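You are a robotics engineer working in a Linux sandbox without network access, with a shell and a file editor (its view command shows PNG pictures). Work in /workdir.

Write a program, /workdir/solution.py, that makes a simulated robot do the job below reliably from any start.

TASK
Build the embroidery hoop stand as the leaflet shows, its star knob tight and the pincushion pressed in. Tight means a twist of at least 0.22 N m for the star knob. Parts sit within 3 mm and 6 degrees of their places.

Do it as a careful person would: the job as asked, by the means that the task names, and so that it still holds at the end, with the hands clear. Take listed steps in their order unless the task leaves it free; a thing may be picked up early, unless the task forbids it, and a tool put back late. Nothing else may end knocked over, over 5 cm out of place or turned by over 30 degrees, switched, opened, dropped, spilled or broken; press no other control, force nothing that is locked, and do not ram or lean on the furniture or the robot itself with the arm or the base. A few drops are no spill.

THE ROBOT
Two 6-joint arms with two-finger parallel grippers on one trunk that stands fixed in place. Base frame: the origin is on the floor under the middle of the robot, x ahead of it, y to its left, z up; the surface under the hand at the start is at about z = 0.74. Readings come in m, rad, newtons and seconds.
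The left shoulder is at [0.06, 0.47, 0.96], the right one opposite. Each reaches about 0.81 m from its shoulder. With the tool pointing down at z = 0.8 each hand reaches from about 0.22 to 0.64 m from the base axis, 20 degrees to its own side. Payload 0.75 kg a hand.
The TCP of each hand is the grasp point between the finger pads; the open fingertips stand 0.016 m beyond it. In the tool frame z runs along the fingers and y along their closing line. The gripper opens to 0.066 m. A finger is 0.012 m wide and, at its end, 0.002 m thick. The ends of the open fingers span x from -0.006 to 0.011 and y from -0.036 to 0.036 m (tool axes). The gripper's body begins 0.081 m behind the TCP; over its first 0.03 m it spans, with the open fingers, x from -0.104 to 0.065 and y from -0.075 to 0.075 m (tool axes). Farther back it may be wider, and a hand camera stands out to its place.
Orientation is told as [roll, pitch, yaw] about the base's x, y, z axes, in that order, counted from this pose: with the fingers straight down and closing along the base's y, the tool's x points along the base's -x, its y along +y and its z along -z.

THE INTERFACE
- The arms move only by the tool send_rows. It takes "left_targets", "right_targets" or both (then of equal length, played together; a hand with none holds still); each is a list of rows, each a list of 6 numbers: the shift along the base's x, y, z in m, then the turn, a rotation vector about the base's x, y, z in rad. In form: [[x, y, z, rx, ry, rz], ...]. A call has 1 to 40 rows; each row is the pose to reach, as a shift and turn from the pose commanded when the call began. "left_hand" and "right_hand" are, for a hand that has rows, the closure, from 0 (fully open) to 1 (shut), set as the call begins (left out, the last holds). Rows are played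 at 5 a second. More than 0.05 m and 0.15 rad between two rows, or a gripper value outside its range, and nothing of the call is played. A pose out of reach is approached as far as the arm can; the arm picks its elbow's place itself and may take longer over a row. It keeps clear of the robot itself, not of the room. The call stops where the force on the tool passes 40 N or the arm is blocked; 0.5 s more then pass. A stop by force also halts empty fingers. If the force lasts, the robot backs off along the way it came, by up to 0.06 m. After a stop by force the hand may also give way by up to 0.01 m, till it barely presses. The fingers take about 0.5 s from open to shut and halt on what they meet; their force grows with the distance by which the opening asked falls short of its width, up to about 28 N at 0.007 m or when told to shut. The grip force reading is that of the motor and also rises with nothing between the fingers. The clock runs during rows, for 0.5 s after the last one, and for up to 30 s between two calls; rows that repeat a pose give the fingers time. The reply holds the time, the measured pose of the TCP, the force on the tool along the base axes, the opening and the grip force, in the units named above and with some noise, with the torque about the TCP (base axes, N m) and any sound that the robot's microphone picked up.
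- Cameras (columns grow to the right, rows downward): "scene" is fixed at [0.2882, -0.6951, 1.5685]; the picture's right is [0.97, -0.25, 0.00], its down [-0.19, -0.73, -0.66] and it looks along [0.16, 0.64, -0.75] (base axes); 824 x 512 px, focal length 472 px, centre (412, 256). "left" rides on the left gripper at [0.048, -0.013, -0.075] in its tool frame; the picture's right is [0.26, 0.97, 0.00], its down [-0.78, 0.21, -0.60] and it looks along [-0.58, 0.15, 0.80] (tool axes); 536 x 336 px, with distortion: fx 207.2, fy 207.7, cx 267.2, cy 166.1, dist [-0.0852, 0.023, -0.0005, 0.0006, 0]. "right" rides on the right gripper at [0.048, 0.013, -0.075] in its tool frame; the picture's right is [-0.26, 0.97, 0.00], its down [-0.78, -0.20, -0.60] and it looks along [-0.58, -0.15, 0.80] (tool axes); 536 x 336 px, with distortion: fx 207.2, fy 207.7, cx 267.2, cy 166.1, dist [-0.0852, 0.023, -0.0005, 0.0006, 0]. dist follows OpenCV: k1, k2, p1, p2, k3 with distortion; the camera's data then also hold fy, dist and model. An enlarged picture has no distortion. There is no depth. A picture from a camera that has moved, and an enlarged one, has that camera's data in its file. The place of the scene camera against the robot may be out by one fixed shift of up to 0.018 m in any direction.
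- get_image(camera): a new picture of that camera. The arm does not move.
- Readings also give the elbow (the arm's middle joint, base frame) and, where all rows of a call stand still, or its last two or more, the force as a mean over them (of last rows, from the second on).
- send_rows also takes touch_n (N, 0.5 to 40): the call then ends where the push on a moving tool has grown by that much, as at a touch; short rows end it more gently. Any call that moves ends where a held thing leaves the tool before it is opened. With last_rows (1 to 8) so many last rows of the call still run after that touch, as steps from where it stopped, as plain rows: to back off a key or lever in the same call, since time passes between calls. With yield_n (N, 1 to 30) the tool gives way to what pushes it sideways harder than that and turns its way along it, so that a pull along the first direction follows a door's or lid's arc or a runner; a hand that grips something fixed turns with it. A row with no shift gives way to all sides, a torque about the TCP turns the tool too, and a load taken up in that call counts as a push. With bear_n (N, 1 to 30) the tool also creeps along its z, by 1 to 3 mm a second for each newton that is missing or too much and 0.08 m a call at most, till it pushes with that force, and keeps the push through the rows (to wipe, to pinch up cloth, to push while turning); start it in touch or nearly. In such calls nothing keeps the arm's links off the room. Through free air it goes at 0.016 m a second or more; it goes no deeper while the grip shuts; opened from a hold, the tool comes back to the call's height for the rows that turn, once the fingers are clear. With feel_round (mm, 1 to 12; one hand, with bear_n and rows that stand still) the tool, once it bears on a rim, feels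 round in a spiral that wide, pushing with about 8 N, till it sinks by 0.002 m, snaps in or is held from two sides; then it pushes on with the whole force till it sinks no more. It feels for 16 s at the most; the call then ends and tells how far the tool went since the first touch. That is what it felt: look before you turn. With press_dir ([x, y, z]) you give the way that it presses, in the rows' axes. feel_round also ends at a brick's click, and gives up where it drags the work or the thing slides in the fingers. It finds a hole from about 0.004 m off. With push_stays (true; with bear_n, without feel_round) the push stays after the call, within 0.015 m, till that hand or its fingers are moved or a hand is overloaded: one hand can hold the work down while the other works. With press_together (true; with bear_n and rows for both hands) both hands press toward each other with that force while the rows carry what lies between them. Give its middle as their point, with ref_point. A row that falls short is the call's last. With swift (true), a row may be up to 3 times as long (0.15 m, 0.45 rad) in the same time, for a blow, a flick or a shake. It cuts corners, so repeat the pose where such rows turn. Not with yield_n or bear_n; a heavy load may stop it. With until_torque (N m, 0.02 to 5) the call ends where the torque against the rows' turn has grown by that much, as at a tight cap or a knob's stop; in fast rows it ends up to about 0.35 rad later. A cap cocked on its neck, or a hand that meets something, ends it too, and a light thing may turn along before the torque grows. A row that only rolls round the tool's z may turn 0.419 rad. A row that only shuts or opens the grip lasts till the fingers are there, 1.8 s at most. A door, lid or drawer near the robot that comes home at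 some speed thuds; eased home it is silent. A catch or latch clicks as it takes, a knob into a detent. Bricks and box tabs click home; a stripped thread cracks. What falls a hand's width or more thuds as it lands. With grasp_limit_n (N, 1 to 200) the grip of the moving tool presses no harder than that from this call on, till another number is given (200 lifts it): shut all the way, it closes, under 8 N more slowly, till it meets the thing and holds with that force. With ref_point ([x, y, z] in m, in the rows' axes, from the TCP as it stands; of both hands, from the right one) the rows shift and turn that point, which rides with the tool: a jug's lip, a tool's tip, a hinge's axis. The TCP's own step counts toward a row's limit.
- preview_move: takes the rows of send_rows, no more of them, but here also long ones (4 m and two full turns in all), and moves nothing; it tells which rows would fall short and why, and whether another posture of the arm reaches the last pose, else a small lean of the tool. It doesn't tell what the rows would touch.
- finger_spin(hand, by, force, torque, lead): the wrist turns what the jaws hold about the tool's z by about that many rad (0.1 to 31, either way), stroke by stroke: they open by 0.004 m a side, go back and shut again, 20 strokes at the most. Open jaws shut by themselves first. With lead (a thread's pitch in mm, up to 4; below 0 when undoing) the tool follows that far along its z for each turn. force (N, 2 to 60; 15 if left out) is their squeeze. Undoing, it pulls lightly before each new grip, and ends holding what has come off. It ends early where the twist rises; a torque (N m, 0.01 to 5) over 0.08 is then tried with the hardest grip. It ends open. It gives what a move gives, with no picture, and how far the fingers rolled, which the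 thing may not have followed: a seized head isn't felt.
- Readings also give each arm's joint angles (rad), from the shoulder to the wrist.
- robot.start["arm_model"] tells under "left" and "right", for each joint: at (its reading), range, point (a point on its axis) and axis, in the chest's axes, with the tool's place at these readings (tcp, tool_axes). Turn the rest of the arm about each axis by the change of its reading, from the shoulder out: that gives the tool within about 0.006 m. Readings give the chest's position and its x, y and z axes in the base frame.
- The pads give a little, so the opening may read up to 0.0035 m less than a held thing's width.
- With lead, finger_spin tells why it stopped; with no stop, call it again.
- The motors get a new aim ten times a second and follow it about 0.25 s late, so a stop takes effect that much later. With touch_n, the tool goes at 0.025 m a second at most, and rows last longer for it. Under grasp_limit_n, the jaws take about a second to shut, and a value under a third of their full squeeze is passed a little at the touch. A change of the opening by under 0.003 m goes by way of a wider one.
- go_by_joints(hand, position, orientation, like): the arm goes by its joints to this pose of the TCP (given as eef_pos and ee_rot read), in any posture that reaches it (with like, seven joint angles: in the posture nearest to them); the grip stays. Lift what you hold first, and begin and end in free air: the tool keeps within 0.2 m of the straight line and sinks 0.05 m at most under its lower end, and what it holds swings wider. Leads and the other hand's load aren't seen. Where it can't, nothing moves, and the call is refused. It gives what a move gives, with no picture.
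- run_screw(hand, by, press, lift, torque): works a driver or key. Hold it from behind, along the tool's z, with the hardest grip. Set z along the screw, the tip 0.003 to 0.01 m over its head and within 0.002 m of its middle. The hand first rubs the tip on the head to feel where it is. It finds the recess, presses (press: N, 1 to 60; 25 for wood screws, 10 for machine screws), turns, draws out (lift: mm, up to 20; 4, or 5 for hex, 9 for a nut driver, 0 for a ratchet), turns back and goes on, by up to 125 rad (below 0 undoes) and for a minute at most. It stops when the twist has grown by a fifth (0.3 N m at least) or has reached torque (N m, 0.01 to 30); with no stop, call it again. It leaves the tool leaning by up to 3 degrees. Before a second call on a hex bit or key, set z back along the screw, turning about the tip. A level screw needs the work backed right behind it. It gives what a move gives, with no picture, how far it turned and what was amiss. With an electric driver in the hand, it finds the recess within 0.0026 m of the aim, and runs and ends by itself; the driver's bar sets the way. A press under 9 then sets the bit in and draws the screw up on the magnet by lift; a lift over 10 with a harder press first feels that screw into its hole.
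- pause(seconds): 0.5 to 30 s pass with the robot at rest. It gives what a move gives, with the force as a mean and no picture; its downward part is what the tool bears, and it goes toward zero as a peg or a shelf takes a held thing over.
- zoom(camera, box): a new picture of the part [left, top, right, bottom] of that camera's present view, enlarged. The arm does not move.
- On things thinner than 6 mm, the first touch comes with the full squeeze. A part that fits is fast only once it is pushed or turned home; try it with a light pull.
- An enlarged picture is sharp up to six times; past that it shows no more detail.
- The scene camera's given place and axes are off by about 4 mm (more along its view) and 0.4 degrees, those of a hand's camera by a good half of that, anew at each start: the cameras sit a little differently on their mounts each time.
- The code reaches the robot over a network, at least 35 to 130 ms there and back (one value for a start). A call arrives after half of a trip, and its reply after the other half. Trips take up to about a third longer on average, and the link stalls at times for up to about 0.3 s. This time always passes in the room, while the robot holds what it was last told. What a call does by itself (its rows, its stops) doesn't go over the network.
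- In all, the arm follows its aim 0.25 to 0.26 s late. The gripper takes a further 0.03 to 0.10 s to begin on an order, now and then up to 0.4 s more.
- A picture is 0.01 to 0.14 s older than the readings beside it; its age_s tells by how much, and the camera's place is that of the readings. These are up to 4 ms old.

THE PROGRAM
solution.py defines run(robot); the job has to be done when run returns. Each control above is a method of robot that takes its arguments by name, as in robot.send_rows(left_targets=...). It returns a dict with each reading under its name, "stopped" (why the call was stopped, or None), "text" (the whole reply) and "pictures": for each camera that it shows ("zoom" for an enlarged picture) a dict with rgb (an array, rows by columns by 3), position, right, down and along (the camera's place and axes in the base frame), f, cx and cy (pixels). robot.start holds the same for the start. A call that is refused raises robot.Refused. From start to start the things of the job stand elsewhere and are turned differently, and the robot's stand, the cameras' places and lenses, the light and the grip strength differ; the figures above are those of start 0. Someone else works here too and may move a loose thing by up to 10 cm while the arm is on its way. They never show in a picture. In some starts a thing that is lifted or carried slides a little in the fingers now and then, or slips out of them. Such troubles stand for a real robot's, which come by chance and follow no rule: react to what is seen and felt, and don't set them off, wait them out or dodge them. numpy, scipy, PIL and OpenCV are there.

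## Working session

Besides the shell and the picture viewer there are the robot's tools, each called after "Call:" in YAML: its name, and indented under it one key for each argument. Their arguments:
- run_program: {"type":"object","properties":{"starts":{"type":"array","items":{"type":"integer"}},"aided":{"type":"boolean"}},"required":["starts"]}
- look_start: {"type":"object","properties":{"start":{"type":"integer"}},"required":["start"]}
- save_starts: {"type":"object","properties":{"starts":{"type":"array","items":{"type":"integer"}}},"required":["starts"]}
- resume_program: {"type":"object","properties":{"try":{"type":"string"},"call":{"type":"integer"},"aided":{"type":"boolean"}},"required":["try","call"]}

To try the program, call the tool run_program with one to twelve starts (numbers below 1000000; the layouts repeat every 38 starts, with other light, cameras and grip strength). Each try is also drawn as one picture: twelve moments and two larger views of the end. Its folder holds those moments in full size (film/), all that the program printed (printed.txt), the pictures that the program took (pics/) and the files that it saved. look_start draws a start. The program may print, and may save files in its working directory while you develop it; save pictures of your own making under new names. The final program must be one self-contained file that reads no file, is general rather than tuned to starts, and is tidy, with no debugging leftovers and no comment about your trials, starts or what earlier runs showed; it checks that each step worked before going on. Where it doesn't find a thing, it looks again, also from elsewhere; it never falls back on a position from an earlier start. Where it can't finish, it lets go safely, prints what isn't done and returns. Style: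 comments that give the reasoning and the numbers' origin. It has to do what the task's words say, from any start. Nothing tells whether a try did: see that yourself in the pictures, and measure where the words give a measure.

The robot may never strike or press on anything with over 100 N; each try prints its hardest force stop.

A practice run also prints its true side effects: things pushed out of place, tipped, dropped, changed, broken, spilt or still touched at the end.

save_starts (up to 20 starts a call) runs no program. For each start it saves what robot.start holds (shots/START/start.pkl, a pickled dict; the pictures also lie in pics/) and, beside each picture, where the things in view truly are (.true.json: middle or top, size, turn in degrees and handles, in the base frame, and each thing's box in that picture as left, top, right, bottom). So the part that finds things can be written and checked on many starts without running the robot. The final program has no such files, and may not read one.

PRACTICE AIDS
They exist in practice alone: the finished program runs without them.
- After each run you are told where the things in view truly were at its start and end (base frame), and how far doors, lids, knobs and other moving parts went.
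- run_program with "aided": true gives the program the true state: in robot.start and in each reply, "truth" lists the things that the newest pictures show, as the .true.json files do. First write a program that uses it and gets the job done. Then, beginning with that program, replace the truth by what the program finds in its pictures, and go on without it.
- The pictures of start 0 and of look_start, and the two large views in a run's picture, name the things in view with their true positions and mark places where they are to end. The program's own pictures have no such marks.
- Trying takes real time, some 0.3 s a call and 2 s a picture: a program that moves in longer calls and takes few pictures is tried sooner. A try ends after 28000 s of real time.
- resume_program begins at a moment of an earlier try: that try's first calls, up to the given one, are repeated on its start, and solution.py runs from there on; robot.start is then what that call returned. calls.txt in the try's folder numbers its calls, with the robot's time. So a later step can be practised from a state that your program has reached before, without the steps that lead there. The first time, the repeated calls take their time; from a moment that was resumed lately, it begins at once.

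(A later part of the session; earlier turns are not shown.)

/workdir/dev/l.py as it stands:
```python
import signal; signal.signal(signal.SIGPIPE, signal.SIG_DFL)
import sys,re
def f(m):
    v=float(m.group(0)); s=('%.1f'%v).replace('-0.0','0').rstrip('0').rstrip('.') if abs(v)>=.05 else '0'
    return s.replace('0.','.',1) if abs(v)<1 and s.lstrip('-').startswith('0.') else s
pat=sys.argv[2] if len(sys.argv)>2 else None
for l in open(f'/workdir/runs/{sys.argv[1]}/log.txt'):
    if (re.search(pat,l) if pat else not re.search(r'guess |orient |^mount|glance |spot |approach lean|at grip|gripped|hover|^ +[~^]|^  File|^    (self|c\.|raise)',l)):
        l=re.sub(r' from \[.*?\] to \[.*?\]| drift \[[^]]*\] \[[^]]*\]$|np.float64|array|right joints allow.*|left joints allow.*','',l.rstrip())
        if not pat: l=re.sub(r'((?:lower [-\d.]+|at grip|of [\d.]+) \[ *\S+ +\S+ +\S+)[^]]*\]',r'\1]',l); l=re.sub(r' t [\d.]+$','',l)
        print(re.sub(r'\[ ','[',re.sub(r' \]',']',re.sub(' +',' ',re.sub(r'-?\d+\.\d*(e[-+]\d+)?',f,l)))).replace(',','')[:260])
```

View /workdir/pics/a.png

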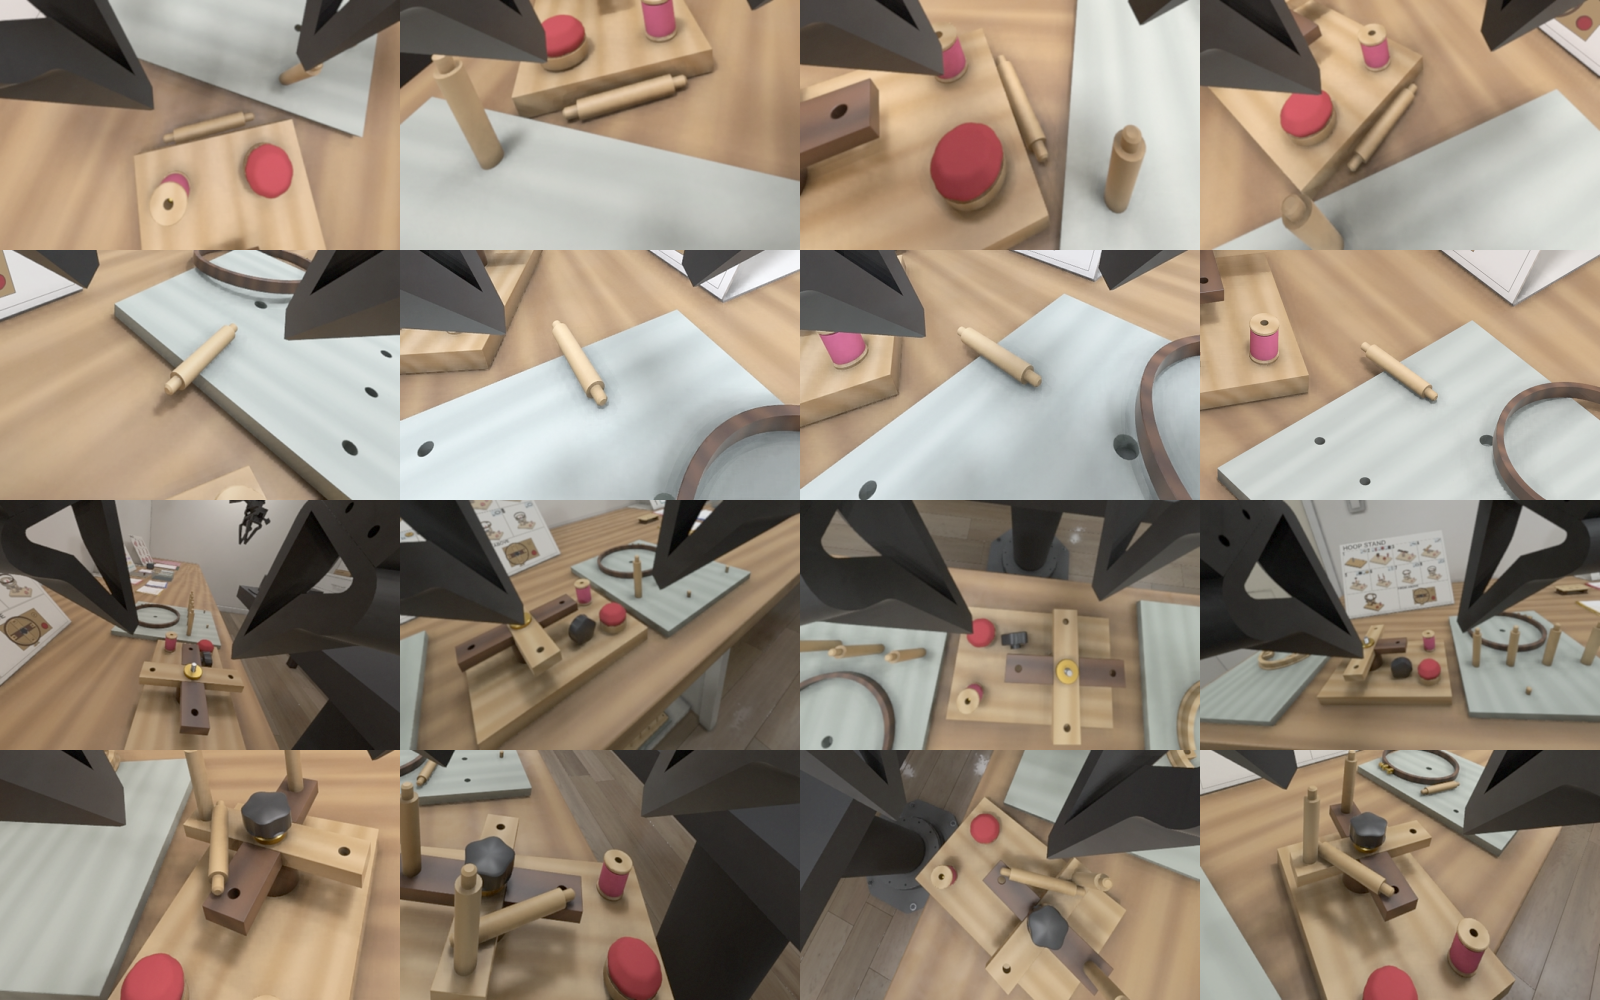

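```bash
cd /workdir; python dev/l.py 025_start45 . | grep -v "orient\|guess" | tail -9 | cut -c1-200;  python dev/l.py 025_start50 . | grep -v "orient\|guess" | grep -B22 -A12 "knob is not where" | cut -c1-160; python dev/l.py 025_start52 . | grep -v "guess" | grep -B4 -m1 "does not get" | cut -c1-260
```

```text
 at grip [-.7 1 -.7 .2 .2 .2] open 47
 gripped 36.1 of 37 [-.9 .7 -.6 0 .3 .2] t 850
 spot 2.2 [0 -.2 .1]
v53 watch WIDE off [.1 -1.8 15.7 -3.4 1 0] sup [.3 .5 .7 .7] slid .4
 hover [-1.4 -.8 8.6] F [-.8 1.5 -.9] w 36.1 t 868
v54 watch off [-1 -1.2 9.7 4.5 -3.1 0] sup [.3 .4 .7 .7] slid .6
TROUBLE the knob is not where it was t 868
GAVE UP Lost('no hand gets the knob to its place') ['knob']
END 915.9 calls 447 pics 172 cpu 147 01:29:24 mem 581
 sink 0 [-.1 -.1 10.3] F [-5.6 -10.7 -.5] w 25.7 t 698.1
 sink wriggle [-.4 -.2 6.3] F [4.2 10.3 -.2] w 25.7 t 702.5
 sink 0 [-.3 -.3 1.6] F [-2.6 -5.5 .1] w 25.7 t 704.4
v40 watch WIDE off [.1 .3 -.1 .2 -.6 0] sup [.7 .8 .7 .8] slid .5
== carry knob cost inf left tilt 80 gates call 339 t 707.2
== turn over knob right 3.8 call 339 t 707.2
v41 glance knob [70.8 189.8 70.8 189.8] drift [.1 -.4 -1.7 0 0 0] moved [-.2 1 3.2 -1.4 .7 2.6]
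 approach lean .1 after 0
 at grip [4.1 1.7 1.7 .2 -.7 -.1] open 59
 approach lean .6 after 0
 at grip [3.5 1.7 2.5 .3 -.2 .3] open 59
 approach lean .1 after 1
 at grip [3.5 1.4 1.6 .5 -.7 .3] open 59
 gripped 35.6 of 37 [4.7 1.7 1.6 .5 -.9 .3] t 739.3
v42 face ((.6) (295.6)) ((.7) (321.8)) [1.3 -2.3 1.4 .6 -.6 .1] [2.4 2 2.1 .6 .6 .6]
 at grip [-.1 -.7 -3 0 .4 .2]
 gripped 35.9 of 37 [-.3 -.5 -3.4 0 .6 .3] t 758
== carry knob cost 0 left tilt 0 gates call 360 t 766
 spot 2 [-.2 0 .1]
v43 watch WIDE off [.8 3.3 24.8 0 -1.2 0] sup [.7 .5 .7 .8] slid .4
 hover [.2 .5 10] F [-4.8 7.3 .5] w 35.9 t 779.6
v44 watch off [.6 .8 8.1 .1 -1.3 0] sup [.3 .4 .7 .7] slid .4
TROUBLE the knob is not where it was t 779.6
== carry knob cost 1.2 left tilt 0 call 372 t 788.8
 down [1 -1 1.7] F [-3.6 6.1 3.8] w 35.9 t 805.4
== carry knob cost .2 left tilt 0 gates call 377 t 808.7
v45 glance knob [75.5 197 75.5 197] drift [.1 -.1 -3.6 0 .1 0] moved [-.3 .2 .1 0 0 1.5]
 approach lean .2 after 0
 at grip [.3 -.8 1.3 -.1 .1 -.1] open 59
 gripped 36.6 of 37 [0 -1.4 1.3 -.2 .2 -.1] t 819.7
 spot 1.8 [-.2 -.1 .1]
v46 watch WIDE off [3 .3 13.9 1.7 -1.1 0] sup [.7 .6 .7 .8] slid .3
 hover [.1 .6 5.9] F [1.8 -1.1 -2.7] w 36.6 t 834.5
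v47 watch off [-.5 2.2 6.2 1.2 -.5 0] sup [.6 .6 .7 .8] slid .7
 approach lean .3 after 1
 look_for leg [.6 .4 .8] .2 5 None
v81 orient right .9 45 [.2 .5 .6 0 0 0] [1.3 1.2 1.2 .4 .4 .3]
 orient right .8 151 [.2 -.1 1.5 .4 .3 -.2] [1.2 1.3 1.3 .4 .4 .3]
 TOLD right hand out of reach approached as far as the arm can: row 2 (row 2: joint 5 at its end (1 is at the shoulder); short by 0 m and .1 rad) | 
TROUBLE the right arm does not get there t 1849.8
```

```bash
cd /workdir; wc src/*.py; ls dev
```

```text
    95    278   2165 src/a_geom.py
   202   1318  10055 src/b_shape.py
   112    722   5286 src/c_parts.py
   265   1678  13008 src/d_vision.py
   338   2250  17206 src/e_hand.py
   171   1108   8785 src/f_cell.py
   176   1463  11172 src/g_evidence.py
   309   2129  17779 src/h_find.py
   309   2446  17809 src/i_plan.py
   380   2567  21099 src/j_work.py
   277   1713  14306 src/k_job.py
  2634  17672 138670 total
body.py
body2.py
body3.py
build.sh
cal1.py
cal10.py
cal2.pkl
cal2.py
cal3.py
cal4.py
cal5.py
cal6.py
cal7.py
cal8.py
cal9.py
col.pkl
common.py
d.py
det.py
devlib.py
draw.py
dry.py
dry.sh
e1.py
e10.py
e11.py
e12.py
e2.py
e3.py
e4.py
e5.py
e6.py
e7.py
e8.py
e9.py
ed.py
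fake.py
l.py
lib0.py
lie.py
lk.py
models.py
mont.py
o.sh
plot.py
raw.py
replay.py
res.py
res2.py
rp2.py
sag.py
src_021
src_023
src_024
t.py
t2.py
t3.py
top.py
v.py
```

```bash
cd /workdir; cat src/k_job.py src/j_work.py
```

```text
# ---------------------------------------------------------------- the job

LEGS = ["first leg", "second leg", "third leg", "fourth leg"]
STEPS = ["spool", "pincushion", "pincushion pressed", "column", "dark arm", "pale arm", "washer", "knob",
         "knob tight", *LEGS, "inner hoop", "outer hoop"]  # in the leaflet's order
PATIENCE = 24  # moves and recoveries for one step; clearing the way for the base can take a dozen
PRESS = 20  # N; the pincushion's peg takes about 12
BEARING = 8  # N on the knob, so that its thread catches and the base's feet grip the table
PITCH = 1.25 * MM / (2 * np.pi)  # per rad, of the stud's M8 thread
HEAD_START = 2.3 * DEG  # of the arms' 3 degrees of play on the post, as the knob's last turn drags them back by that much
TIGHT = 0.29  # N m: the 0.22 asked for, and three times the noise in the mean of two readings


class LegTops(Seat):
    """The inner hoop's seat, which goes by how the four legs stand."""

    span = LEG_CIRCLE * MM

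    def __init__(self, base, legs):
        super().__init__(base, 0, [10])
        self.legs = legs

    @property
    def T(self):
        tops = np.array([carry(leg.T, EZ * 92 * MM) for leg in self.legs])
        spokes = (tops - tops.mean(0)) @ [1, 1j, 0]
        return upright(tops.mean(0) - EZ * 10 * MM, np.angle((spokes ** 4).sum()) / 4)


class Builder(Handler):
    """The steps of the leaflet."""

    def __init__(self, robot):
        super().__init__(robot)
        self.done = {}  # the part of each step that has been seen to be done
        self.attempts = collections.Counter()
        self.base = self.berth = None
        self.twists = []  # what the wrist has read after each bit of turning the knob

    @property
    def undone(self):
        return [step for step in STEPS if step not in self.done]

    def the(self, name):
        return self.all(name)[0]

    def seat(self, name):
        base, inner = self.base, self.the("inner hoop")
        return {
            "spool": Seat(base, (*PIN, 24), [30]),
            "pincushion": Seat(base, (*SOCKET, 14.7), [9.3], slack=5),
            "column": Seat(base, (*POST, 24), [67, 49]),
            "dark arm": Seat(base, (*POST, 60), [31, 13]),
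            "pale arm": Seat(self.the("dark arm"), 0, [24, 14, 7], np.pi / 2),
            "washer": Seat(base, (*POST, 74), [17.2]),
            "knob": Seat(base, (*POST, 87.8), [4]),  # where its thread meets the stud's
            "knob tight": Seat(base, (*POST, 80)),
            "inner hoop": LegTops(base, self.all("leg")),
            # Its clamp goes to the base's long side by the pincushion. Let go any
            # lower, and the inner fingertip would wedge between the two hoops.
            "outer hoop": Seat(inner, (0, 0, 3), [14], yaw_of(base.T) - yaw_of(inner.T), short=10.5),
        }[name]

    def next_leg(self):
        """The free hole farthest from the hand that brings the legs, so that none stands in its way, and a leg for it."""
        placed = [self.done[step] for step in LEGS if step in self.done]
        legs = [leg for leg in self.all("leg") if leg not in placed]
        holes = [Seat(self.the(arm), (x, 0, 3), [TENONS["leg"]])
                 for arm in ("dark arm", "pale arm") for x in (LEG_CIRCLE, -LEG_CIRCLE)]
        holes = [hole for hole in holes if all(length(self.offset(leg, hole)[:3]) > 20 * MM for leg in placed)]
        board = self.holes[0][0]
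        shoulder = min((hand.shoulder for hand in self.hands), key=lambda at: length(at - board.centre))
        hole = max(holes, key=lambda hole: length(hole.T[:3, 3] - shoulder))
        begun = [leg for leg in legs if leg.parent not in (None, board)]
        return min(begun or legs, key=lambda leg: self.plan(leg, hole).cost), hole

    def fit(self, step):
        """One move of a part towards its seat; the step is done if it is then seen to sit there."""
        part, seat = self.next_leg() if step in LEGS else (self.the(step), self.seat(step))
        self.attempts[step] += 1
        if self.seated(part, seat):  # it has dropped home, or the last look was cut short
            self.look_over(part, seat)
        else:
            self.carry_out(part, self.plan(part, seat, REGRIP_COST * self.attempts[step]))
        if self.seated(part, seat):
            if part.name != "leg":  # only the legs can lean
                level = upright(seat.T[:3, 3], yaw_of(part.T))
                part.attach(seat.parent, shifted(level, (part.centre - carry(level, part.shape.centre)) * [1, 1, 0]))
            part.attach(seat.parent)
            self.done[step] = part

    def seated(self, part, seat):
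        """Pins, posts and rims centre a part to a millimetre once it is down, so height and turn are what count."""
        home = nearest_alike(part, seat.T, part.T)
        shift, turned = part.centre - carry(home, part.shape.centre), twist_between(home, part.T)[3:]
        return (part.parent not in self.hands and length(shift[:2]) < 4.5 * MM and -10 * MM < shift[2] < seat.slack
                and length(turned[:2]) * part.shape.high[0] < 2.5 * MM and abs(turned[2]) < 4.5 * DEG)

    def insert(self, hand, seat):
        super().insert(hand, seat)
        if hand.held.name == "pale arm":
            lack = HEAD_START - np.angle(np.exp(4j * (yaw_of(hand.held.T) - yaw_of(self.base.T)))) / 4
            hand.drive([hand.by_wrist(hand.joints_for(seat.T @ upright(0, lack) @ inverse(seat.T) @ hand.T), TIPS)[0]])
            #D self.tell('head start %.1f' % (lack / DEG), hand, seat)

    def press_in(self, cushion):
        """Press the pincushion down, then pull by 7 mm: if it is fast, the base comes along."""
        move, seat = self.plan_hold(cushion), self.seat("pincushion")
        hand, force = move.hand, min(PRESS + 7 * self.attempts["pincushion pressed"], 34)  # the arm stops at 40 N
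        #D log('== press', force, move.cost, hand.name, 'tilt %.0f' % (tilt_of(move.grip.hold @ pose(DOWN)) / DEG), 'call', self.robot.calls, 't', self.robot.t)
        self.pinch(cushion, move)
        home, resting = hand.T, hand.q
        self.spot(hand, self.joint_points(cushion, seat, 0))
        hand.push(force)
        self.attempts["pincushion pressed"] += 1
        cushion.attach(hand, hand.T @ inverse(home) @ cushion.T)
        try:
            hand.line(shifted(home, 7 * MM * EZ), 3 * MM)
            #D log('     pulled', (hand.T - home)[:3, 3] / MM, hand.reply[hand.name + '_wrist_force'])
            gap = self.watch(cushion, seat, wide=True, play=spread(1.5, 1, 0.7, 2))[2]
        finally:
            #D log('     base', tilt_of(self.base.T) / DEG, (self.base.T[2, 3] - TABLE_Z) / MM)
            cushion.attach(self.base, seat.T)
            self.settle(self.base)
            hand.drive([hand.q, resting])
        self.let_go(hand, cushion)
        if gap < 2 * MM:
            self.done["pincushion pressed"] = cushion

    def stroke(self, hand):
        """Turn the knob as far as the wrist goes, and tell whether it came tight on the way.

        The twist builds up over the last 1.5 rad, and soon after that the fingers ride
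        off the lobes. So read it bit by bit, and more often once it rises.
        """
        start, turned, step = hand.q, 0, 0.15
        while turned < STROKE - start[5] - 0.01:
            step = min(step, STROKE - start[5] - turned)
            hand.twist(start + turned * ROLL, step, BEARING)
            turned += step
            if hand.width < SPINNING.width - 8 * MM:
                raise Trouble("the fingers have slid off the knob")
            self.twists.append(hand.torque())
            # Most of the way the knob turns freely, so the median is the wrist's own friction.
            excess = np.array(self.twists[-2:]) - np.median(self.twists)
            #D log('     twist q6 %.0f' % (hand.q[5] / MM), 'tq %.0f' % (hand.torque() * 100), 'F', hand.reply[hand.name + '_wrist_force'], (hand.T - self.the('knob').T)[:3, 3] / MM, 'w %.1f' % (hand.width / MM), 't', self.robot.t)
            if excess.mean() > TIGHT:
                print(f"The knob withstands {excess.mean():.2f} N m.")
                return True
            step = 0.15 if excess[-1] > 0.06 else 0.55
        return False

    def tighten(self, knob):
        """One stroke on the knob, of the eight that its thread takes. It is tight if the washer is what stops it."""
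        move, seat = self.plan_spin(knob), self.seat("knob tight")
        hand = move.hand
        #D log('== tighten', move.cost, hand.name, 'height %.1f' % (self.offset(knob, seat)[2] / MM), 'call', self.robot.calls, 't', self.robot.t)
        if move.cost == np.inf:
            self.berth = None
            return
        if self.arms_apart(hand, move.pick) < 0.08:  # the camera swings round with the wrist
            self.retire(self.other(hand))
        self.pinch(knob, move)
        gripped, wound = hand.T, hand.q[5]
        tight = self.stroke(hand)
        hand.drive([hand.q])
        turned = hand.q[5] - wound
        knob.attach(self.base, knob.T @ upright(-min(PITCH * turned, self.offset(knob, seat)[2]) * EZ, -turned))
        self.base.local = shifted(self.base.T, (hand.T - gripped)[:3, 3] * [1, 1, 0])  # it creeps with the fingers
        self.let_go(hand, knob)
        if tight:
            self.spot(hand, self.joint_points(knob, seat, 0))
            if self.check(knob, seat, lying(3, 4))[2] < seat.slack:
                self.done["knob tight"] = knob
            knob.attach(self.base, upright((*seat.T[:2, 3], knob.T[2, 3]), yaw_of(knob.T)))

    def drag(self, goal):
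        """Slide the base to the goal, by its post or by the highest part on that."""
        base = self.base
        handle = next((self.done[step] for step in ("pale arm", "dark arm", "column") if step in self.done), base)
        move = self.plan_hold(handle, goal @ inverse(base.T))
        hand = move.hand
        #D log('== drag', move.cost, hand.name, 'tilt %.0f' % (tilt_of(move.grip.hold @ pose(DOWN)) / DEG), 'call', self.robot.calls, 't', self.robot.t)
        if move.cost == np.inf:  # then build on where it stands, as far as that goes
            self.berth = base.points
            return
        self.pinch(handle, move)
        held, lag = inverse(hand.T) @ base.T, np.zeros(3)
        self.subject = base
        for _ in range(4):  # its friction holds the soft arm back by a centimetre
            hand.line(shifted(goal @ inverse(held), lag), 6 * MM)
            base.local = hand.T @ held
            self.settle(base)
            short = (goal - base.T)[:3, 3]
            #D log('   dragged', twist_between(goal, base.T) / spread(1, 1), hand.reply[hand.name + '_wrist_force'])
            if length(short) < 4 * MM:
                break
            lag += 0.7 * short
        self.berth = carry(goal, base.shape.points)
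        self.let_go(hand, base)
        self.glance(hand, handle)

    def strays(self, step=""):
        """The parts that are in a hand or lie loose on the base, but for those of this step."""
        loose = [part for part in self.things if part.parent is None and part.name not in SLABS
                 and (np.abs(carry(inverse(self.base.T), part.centre)) < self.base.shape.high)[:2].all()]
        return [part for part in [hand.held for hand in self.hands if hand.held] + loose if part.name not in step]

    def fetch_base(self):
        """One move towards having the base within reach: take a part out of its way, or drag it there."""
        path, crowded = self.plan_slide(self.base, "knob tight" in self.undone)
        if length(path[-1].points - self.base.points).max() < 4 * MM:
            self.berth = self.base.points
            return
        for part in self.strays() + crowded:
            # The leaflet shows these two in one picture, so they may go on at once.
            if part.name in ("spool", "pincushion") and self.plan(part, self.seat(part.name), np.inf).cost < 6:
                return self.fit(part.name)
            move = self.plan_aside(part, path)
            if move.cost < np.inf or overturned(part) or self.hemmed_in(part):
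                return self.carry_out(part, move)
        self.drag(path[-1].T)

    def advance(self, step):
        if self.berth is None or length(self.base.points - self.berth).max() > 15 * MM:
            self.fetch_base()
        elif strays := self.strays(step):
            self.carry_out(strays[0], self.plan_aside(strays[0], [self.base]))
        elif step == "pincushion pressed":
            self.press_in(self.the("pincushion"))
        elif step == "knob tight":
            self.tighten(self.the("knob"))
        else:
            self.fit(step)

    def build(self):
        """Work at the first step that is not done; one whose part has come off the stand is not done any more."""
        self.base = self.subject = self.the("base")
        moves, trouble = collections.Counter(), None
        while self.undone:
            step = self.undone[0]
            moves[step] += 1
            if moves[step] > PATIENCE:
                raise Lost(f"the step '{step}' keeps failing")
            try:
                if trouble:
                    self.recover(trouble)
                else:
                    self.advance(step)
                trouble = None
            except Trouble as error:
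                #D log('TROUBLE', error, 't', self.robot.t)
                trouble = trouble or error
            self.done = {step: part for step, part in self.done.items() if self.base in part.chain()}

    def stand_down(self):
        """Put down what is still held, and take the hands away."""
        for hand in self.hands:
            with contextlib.suppress(Trouble, Lost, self.robot.Refused):
                if hand.held and hand.holds():
                    self.carry_out(hand.held, self.plan_aside(hand.held, ()))
            with contextlib.suppress(Trouble, self.robot.Refused):
                hand.held = None
                hand.set_jaws(hand.width + 14 * MM)
                self.retire(hand)


def run(robot):
    builder = Builder(robot)
    try:
        builder.take_stock()
        builder.build()
        print("The stand is built.")
    except (Trouble, Lost, robot.Refused) as error:
        print(f"Giving up, as {error}. Not done: {', '.join(builder.undone)}.")
    finally:
        builder.stand_down()
# ---------------------------------------------------------------- handling

class Handler(Planner):
    """Picks things up, sets them down and fits them on, going by what the hands' cameras see."""

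    def __init__(self, robot):
        super().__init__(robot)
        self.subject = None  # the thing that a hand last went for

    def offset(self, part, seat):
        """The twist from the seat to where the part is."""
        return twist_between(nearest_alike(part, seat.T, part.T), part.T)

    def find_lobes(self, part, views):
        """If the part is the knob, turn it to where its five lobes are seen."""
        before = part.local

        def share(local):
            part.local = local
< truncated lines 297-391 >
...""Lift a part that lies on its head, and pass it from hand to hand."""
        giving, taking = self.plan_turnover(part)
        giver, taker = giving.hand, taking.hand
        #D log('== turn over', part.name, giver.name, giving.cost, 'call', self.robot.calls, 't', self.robot.t)
        self.pick(part, giving)
        meant = giving.put @ part.local
        self.retire(taker)
        self.fly(giver, self.route(giver, giving.put))
        self.fly(taker, self.route(taker, taking.pick @ BACK_OFF), **taker.jaws(OPEN))
        self.face(taker, part)
        tool = nearest_alike(part, part.T, meant) @ inverse(meant) @ taking.pick
        taker.line(tool, 6 * MM)
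        #D log('   at grip', twist_between(tool, taker.T) / spread(1, 1))
        self.shut(part, taking, tool)
        self.hold(part, taking, tool)
        giver.held = None
        giver.set_jaws(OPEN)
        giver.line(giver.T @ BACK_OFF)
        self.retire(giver)

    def let_go(self, hand, part):
        hand.set_jaws(hand.width + 14 * MM)
        top = max(body.points[:, 2].max() for body in self.family(part))
        hand.rise(top - carry(hand.T, TIPS)[2] + 15 * MM)

    def release(self, hand, onto=None):
        part, hand.held = hand.held, None
        part.attach(onto)
        self.let_go(hand, part)

    def spot(self, hand, points):
        """Bring the other hand's camera to where it sees the points from the side."""
        spotter, middle = self.other(hand), points.mean(0)
        towards = np.arctan2(*(middle - spotter.shoulder)[1::-1])
        tools = [spotter.viewing(middle, towards + aside * DEG, tilt * DEG, distance)
                 for aside in range(-60, 61, 20) for tilt in (23, 38, 51) for distance in (0.2, 0.26, 0.32)]
        sight = carry(inverse(spotter.T), middle) - spotter.camera.local[:3, 3]
        if sight @ SIGHT > max(0.9 * length(sight), 0.17):  # it may stay where it is
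            tools.append(spotter.T)
        tools = np.array(tools)
        eyes = (tools @ spotter.camera.local)[:, :3, 3]
        ways = unit(eyes - middle)
        cost = spotter.strain(tools) + 3 * length(eyes - middle) + ways[:, 2] \
            + (ways @ unit(hand.camera.T[:3, 3] - middle)) ** 2 + 0.3 * (length(eyes - spotter.camera.T[:3, 3]) > MM)
        cost[self.clearance(tools, gripper_skin(66), self.standing()) < 15 * MM] = np.inf
        best, least = None, np.inf
        for i in np.argsort(cost):
            if cost[i] < least and min(self.arms_apart(spotter, tools[i], shifted(hand.T, -drop * EZ)) for drop in (0, 0.07)) > 20 * MM:
                hidden = hidden_from(eyes[i], points, self.standing() + hand.pieces).mean()
                if cost[i] + 2 * hidden < least:
                    best, least = tools[i], cost[i] + 2 * hidden
        #D log('   spot %.2f' % least, best is not None and (best @ spotter.camera.local)[:3, 3] - middle)
        if best is None:
            raise Trouble("there is no place to watch from")
        if length(twist_between(best, spotter.T)) > 1e-6:
            if self.leeway(spotter, self.route(spotter, best)) < -10 * MM:
                self.retire(spotter)
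            self.fly(spotter, self.route(spotter, best), **spotter.jaws(OPEN))

    def joint_points(self, part, seat, height):
        """Points round the lower end of the part, this high over its seat, and round what it is about to meet."""
        points = carry(seat.T, part.shape.points[part.shape.points[:, 2] < 25 * MM][::3]) + height * EZ
        return np.vstack([points + 10 * MM * EZ, points - 20 * MM * EZ])

    def single_out(self, part, views):
        """Search ever more widely for a part, until it is plainly seen."""
        self.find_lobes(part, views)
        before, best = part.local, (-1, None)
        for size in (2, 5, 10):
            sigma = spread(size, size * MM / min(part.shape.radius, 0.04) / DEG)
            if size > 2 and part.parent in self.hands:
                sigma *= [1, 0.2, 1, 0.2, 1, 0.2]  # between the pads it can only slide and swing
            part.local = before
            search(views, [part], part, sigma, self.blockers, (3, 3, 2, 1.5, 0.8, 0.5)[2 * (size == 2):])
            share = Fit(views, [part], {part: spread(1.5, 3)}, self.blockers, (1.5, 0.8)).support(part)[0]
            if share > best[0] + 0.05:
                best = share, part.local
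            if share > part.plain:
                break
        part.local = best[1]

    def watch(self, part, seat, wide=False, play=lying(1.5, 0.7)):
        """Find the part against what carries its seat, with both hands' cameras; play is how that may have shifted.

        A wide look also makes sure that all that is built so far is still in place.
        """
        ground = seat.chain()[-1]
        built = [body for body in self.family(ground) if body is not part]
        before = {body: body.local for body in (ground, part, *self.hands)}
        points = np.vstack([ground.points, part.points]) if wide else self.joint_points(part, seat, self.offset(part, seat)[2])
        points = np.vstack([points, points.mean(0) + grid(*[(-30 * MM, 30 * MM)] * 3)])
        views = [self.snap(hand.camera, points) for hand in self.hands]
        free = {hand: hand.uncertainty(hand.q) if wide else spread(0.8, 0.15) for hand in self.hands} | {ground: play}
        search(views, built, ground, play * (2.5 if wide else 1.5), self.blockers)
        for hand, view in zip(self.hands, views) if wide else ():
            search([view], built, hand, free[hand], self.blockers, (2, 1.5, 0.8))
        fit = Fit(views, built, free, self.blockers, (2.5, 1.2, 0.6), before)
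        if fit.support(*built)[0] < 0.75 * ground.plain:
            #D show(fit, views, ''); log('   ground lost', wide, fit.support(*built))
            for body, local in before.items():
                body.local = local
            if wide:
                raise Moved(ground)
            return self.watch(part, seat, True, 2 * play)
        self.single_out(part, views)
        free |= {body: spread(0.4, 0.7, 1.5, 0.15) for body in built[1:]} | {part: spread(1.5, 2)}
        fit = Fit(views, built + [part], free, self.blockers, (2, 1.2, 0.8, 0.5), before | {b: b.home for b in built[1:]})
        #D show(fit, views, ''); log('   watch', 'WIDE' * wide, 'off', self.offset(part, seat) / spread(1, 1), 'sup', np.array([fit.support(*b, view=v)[0] for b in ([part], built) for v in views]), 'slid %.1f' % (length(twist_between(before[ground], ground.local)[:3]) / MM), *['LOW %s %d/%d' % (b.name, 100 * fit.support(b)[0], fit.support(b)[1]) for b in built if fit.support(b)[0] < .5 and fit.support(b)[1] > 12], 'drift', *[twist_between(h.truly(h.q, h.errors), h.T)[:3] / MM for h in self.hands])
        for hand in self.hands:
            hand.believe()
        if fit.support(part)[0] < 0.65 * part.plain:
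            part.local = before[part]
            raise Moved(part)
        for body in built[1:] if wide and ground.name == "base" else ():
            share, visible = fit.support(body)
            if (0.55 * body.plain - share) * visible > 5:
                raise Moved(body)
        return self.offset(part, seat)

    def over(self, hand, seat, height):
        """The tool pose that holds the part this high straight above its seat."""
        return shifted(nearest_alike(hand.held, seat.T, hand.held.T), height * EZ) @ inverse(hand.held.local)

    def sink(self, hand, seat, height):
        """Let the part down along what guides it, in steps, as each millimetre past a jam adds a newton."""
        part, jams = hand.held, 0
        while jams < 2 and (above := self.offset(part, seat)[2] - height) > 2.5 * MM:
            goal = shifted(hand.T, -above / np.ceil(above / (11 * MM)) * EZ)
            hand.line(goal, 6 * MM)
            #D self.tell('sink %.1f' % (height / MM), hand, seat)
            if (hand.T - goal)[2, 3] > 2.5 * MM:
                hand.wriggle(hand.by_wrist(hand.joints_for(goal), TIPS)[0], TIPS, 3 * MM)
                #D self.tell('sink wriggle', hand, seat)
                jams += 1

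    def next_gate(self, part, seat):
        """The highest gate that the part has not passed, if any."""
        offset = self.offset(part, seat)
        return next((gate for gate in seat.gates if offset[2] + seat.span * length(offset[3:5]) > gate - 2.2 * MM), None)

    def pass_gate(self, hand, seat, gate, lowest, feeling):
        """Try to get the held part past a tip or into a rim: aim and push; if it rests on the edge, rub it about."""
        part, mouth, height = hand.held, hand.held.local[:3, 3], gate - 0.5 * MM
        self.sink(hand, seat, gate + 5 * MM)
        pressing = hand.approach(self.over(hand, seat, height), mouth, beyond=min(height - lowest, 5 * MM))
        #D self.tell('peck %.1f' % (gate / MM), hand, seat)
        if self.next_gate(part, seat) == gate:
            hand.wriggle(pressing, mouth, 3 * MM)
            #D self.tell('wriggle', hand, seat)
        if self.next_gate(part, seat) == gate and feeling and part.name not in FOLDS:  # its 8 N would swing those
            hand.feel_round()
            #D self.tell('felt', hand, seat); log(told(hand.reply))
        if length(self.watch(part, seat)[3:5]) > 2.5 * DEG and self.next_gate(part, seat) == gate:
            hand.rise(8 * MM, 4 * MM)  # pressed askew, it springs back part of the way
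            self.watch(part, seat)

    def bring(self, part, move):
        """Bring the held part to just above its first gate, in sight of both hands."""
        hand, seat = move.hand, move.seat
        # The first look is from above the post, as someone may have moved the base meanwhile.
        self.travel(hand, hand.raised(move.put, max(seat.headroom, TABLE_Z + 0.1 - seat.T[2, 3] - seat.short) + 4 * MM))
        self.spot(hand, self.joint_points(part, seat, seat.gates[0]))
        height = self.watch(part, seat, wide=True)[2]
        if length(self.offset(part, seat)[:2]) > 8 * MM:
            hand.line(self.over(hand, seat, max(height, seat.gates[0] + 10 * MM)))
        hand.line(self.over(hand, seat, seat.gates[0] + 5 * MM))
        #D self.tell('hover', hand, seat)
        self.watch(part, seat)

    def insert(self, hand, seat):
        part, tries = hand.held, collections.Counter()
        while tries[None] < 3 and max(tries.values(), default=0) < 7:
            lowest = seat.short and seat.short + (hand.grip.hold - inverse(part.local))[2, 3]  # more if gripped deeper
            gate = self.next_gate(part, seat)
            tries[gate] += 1
            if gate:
                self.pass_gate(hand, seat, gate, lowest, tries[gate] % 2 == 0)
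                continue
            self.sink(hand, seat, lowest)
            # Once it is well past its last gate, it drops home when let go.
            if self.offset(part, seat)[2] < lowest + 2.5 * MM or self.watch(part, seat)[2] < seat.gates[-1] - 4 * MM:
                return
        raise Trouble(f"the {part.name} does not go on")

    def set_down(self, part, move):
        hand = move.hand
        self.travel(hand, hand.raised(move.put, 25 * MM))
        hand.line(self.over(hand, move.seat, -2 * MM), 6 * MM)
        #D self.tell('down', hand, move.seat)
        self.release(hand)
        part.local = upright((*part.T[:2, 3], move.seat.T[2, 3]), yaw_of(part.T))

    def shove(self, arm):
        hand, tool, shift = self.plan_shove(arm)
        #D log('== shove', arm.name, hand.name, shift / MM, 'call', self.robot.calls, 't', self.robot.t)
        tool = self.hover(hand, arm, tool, np.zeros(1))
        pressing = hand.approach(tool, TIPS, lift=7 * MM)
        #D log('   in slot', twist_between(tool, hand.T) / spread(1, 1))
        if (hand.T - tool)[2, 3] > 3 * MM:
            hand.wriggle(pressing, TIPS, 4 * MM)
        hand.line(shifted(tool, shift + 4 * MM * unit(shift * [1, 1, 0])), 3 * MM)  # the slot leaves 4 mm of play
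        #D log('   shoved', twist_between(tool, hand.T) / spread(1, 1))
        hand.rise(0.04)
        arm.local = shifted(arm.T, shift)
        self.find_again(arm)

    def carry_out(self, part, move):
        #D move.hand and log('== carry', part.name, 'cost %.1f' % move.cost, move.hand.name, 'tilt %.0f' % (tilt_of(move.grip.hold @ pose(DOWN)) / DEG), 'from', part.T[:3, 3], 'to', move.seat.T[:3, 3], 'gates' * len(move.seat.gates[:1]), 'call', self.robot.calls, 't', self.robot.t)
        hand, seat = move.hand, move.seat
        if move.cost > 20 and overturned(part):
            return self.turn_over(part)
        if move.cost > 8 and self.hemmed_in(part):
            return self.shove(part)
        if move.cost == np.inf:
            raise Lost(f"no hand gets the {part.name} to its place")
        if hand.held is None:
            self.pick(part, move)
        if seat.parent is None:
            return self.set_down(part, move)
        self.bring(part, move)
        try:
            self.insert(hand, seat)
        except Trouble:
            if hand.holds():  # else it may well have dropped home
                raise
        self.release(hand, seat.parent)
        self.check(part, seat)

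    def check(self, part, seat, play=lying(1.5, 0.7)):
        """Look whether a part has gone home or hangs where it was let go; failing both, look from elsewhere."""
        home = nearest_alike(part, seat.T, part.T)
        for guess in (home, part.T):
            part.attach(seat.parent, guess)
            with contextlib.suppress(Trouble):
                return self.watch(part, seat, True, play)
        part.attach(seat.parent, home)
        return self.look_over(part, seat, 2 * play)

    def look_over(self, part, seat, play=lying(3, 1.4)):
        """Stand back with both hands, and look at a part on its seat and at all that is built."""
        part.attach(seat.parent)
        for hand in self.hands:
            self.spot(hand, self.joint_points(part, seat, 0))
        return self.watch(part, seat, True, play)

    def recover(self, trouble):
        """Get the hands clear, and look for whatever is no longer known to be where it was."""
        for hand in self.hands:
            if hand.held and not hand.holds():
                hand.held.attach(None)
                hand.held = None
            if hand.held is None:
                hand.set_jaws(hand.width + 14 * MM)
            hand.anchor()
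            if hand.T[2, 2] > -0.55 and hand.held is None:  # fingers that lie this flat have to draw back first
                hand.line(hand.T @ BACK_OFF)
                self.retire(hand)
            elif hand.T[2, 3] < TABLE_Z + 0.21:  # else it is above the finished stand already
                hand.rise(0.05)
        lost = trouble.body if isinstance(trouble, Moved) else self.subject.chain()[-1]
        if lost.chain()[-1] not in self.hands:
            self.find_again(lost)
        for hand in self.hands:
            if hand.held and lost.name != "base":  # it needs a fresh grip, or has to wait
                self.carry_out(hand.held, self.plan_aside(hand.held, self.all("base")))
```

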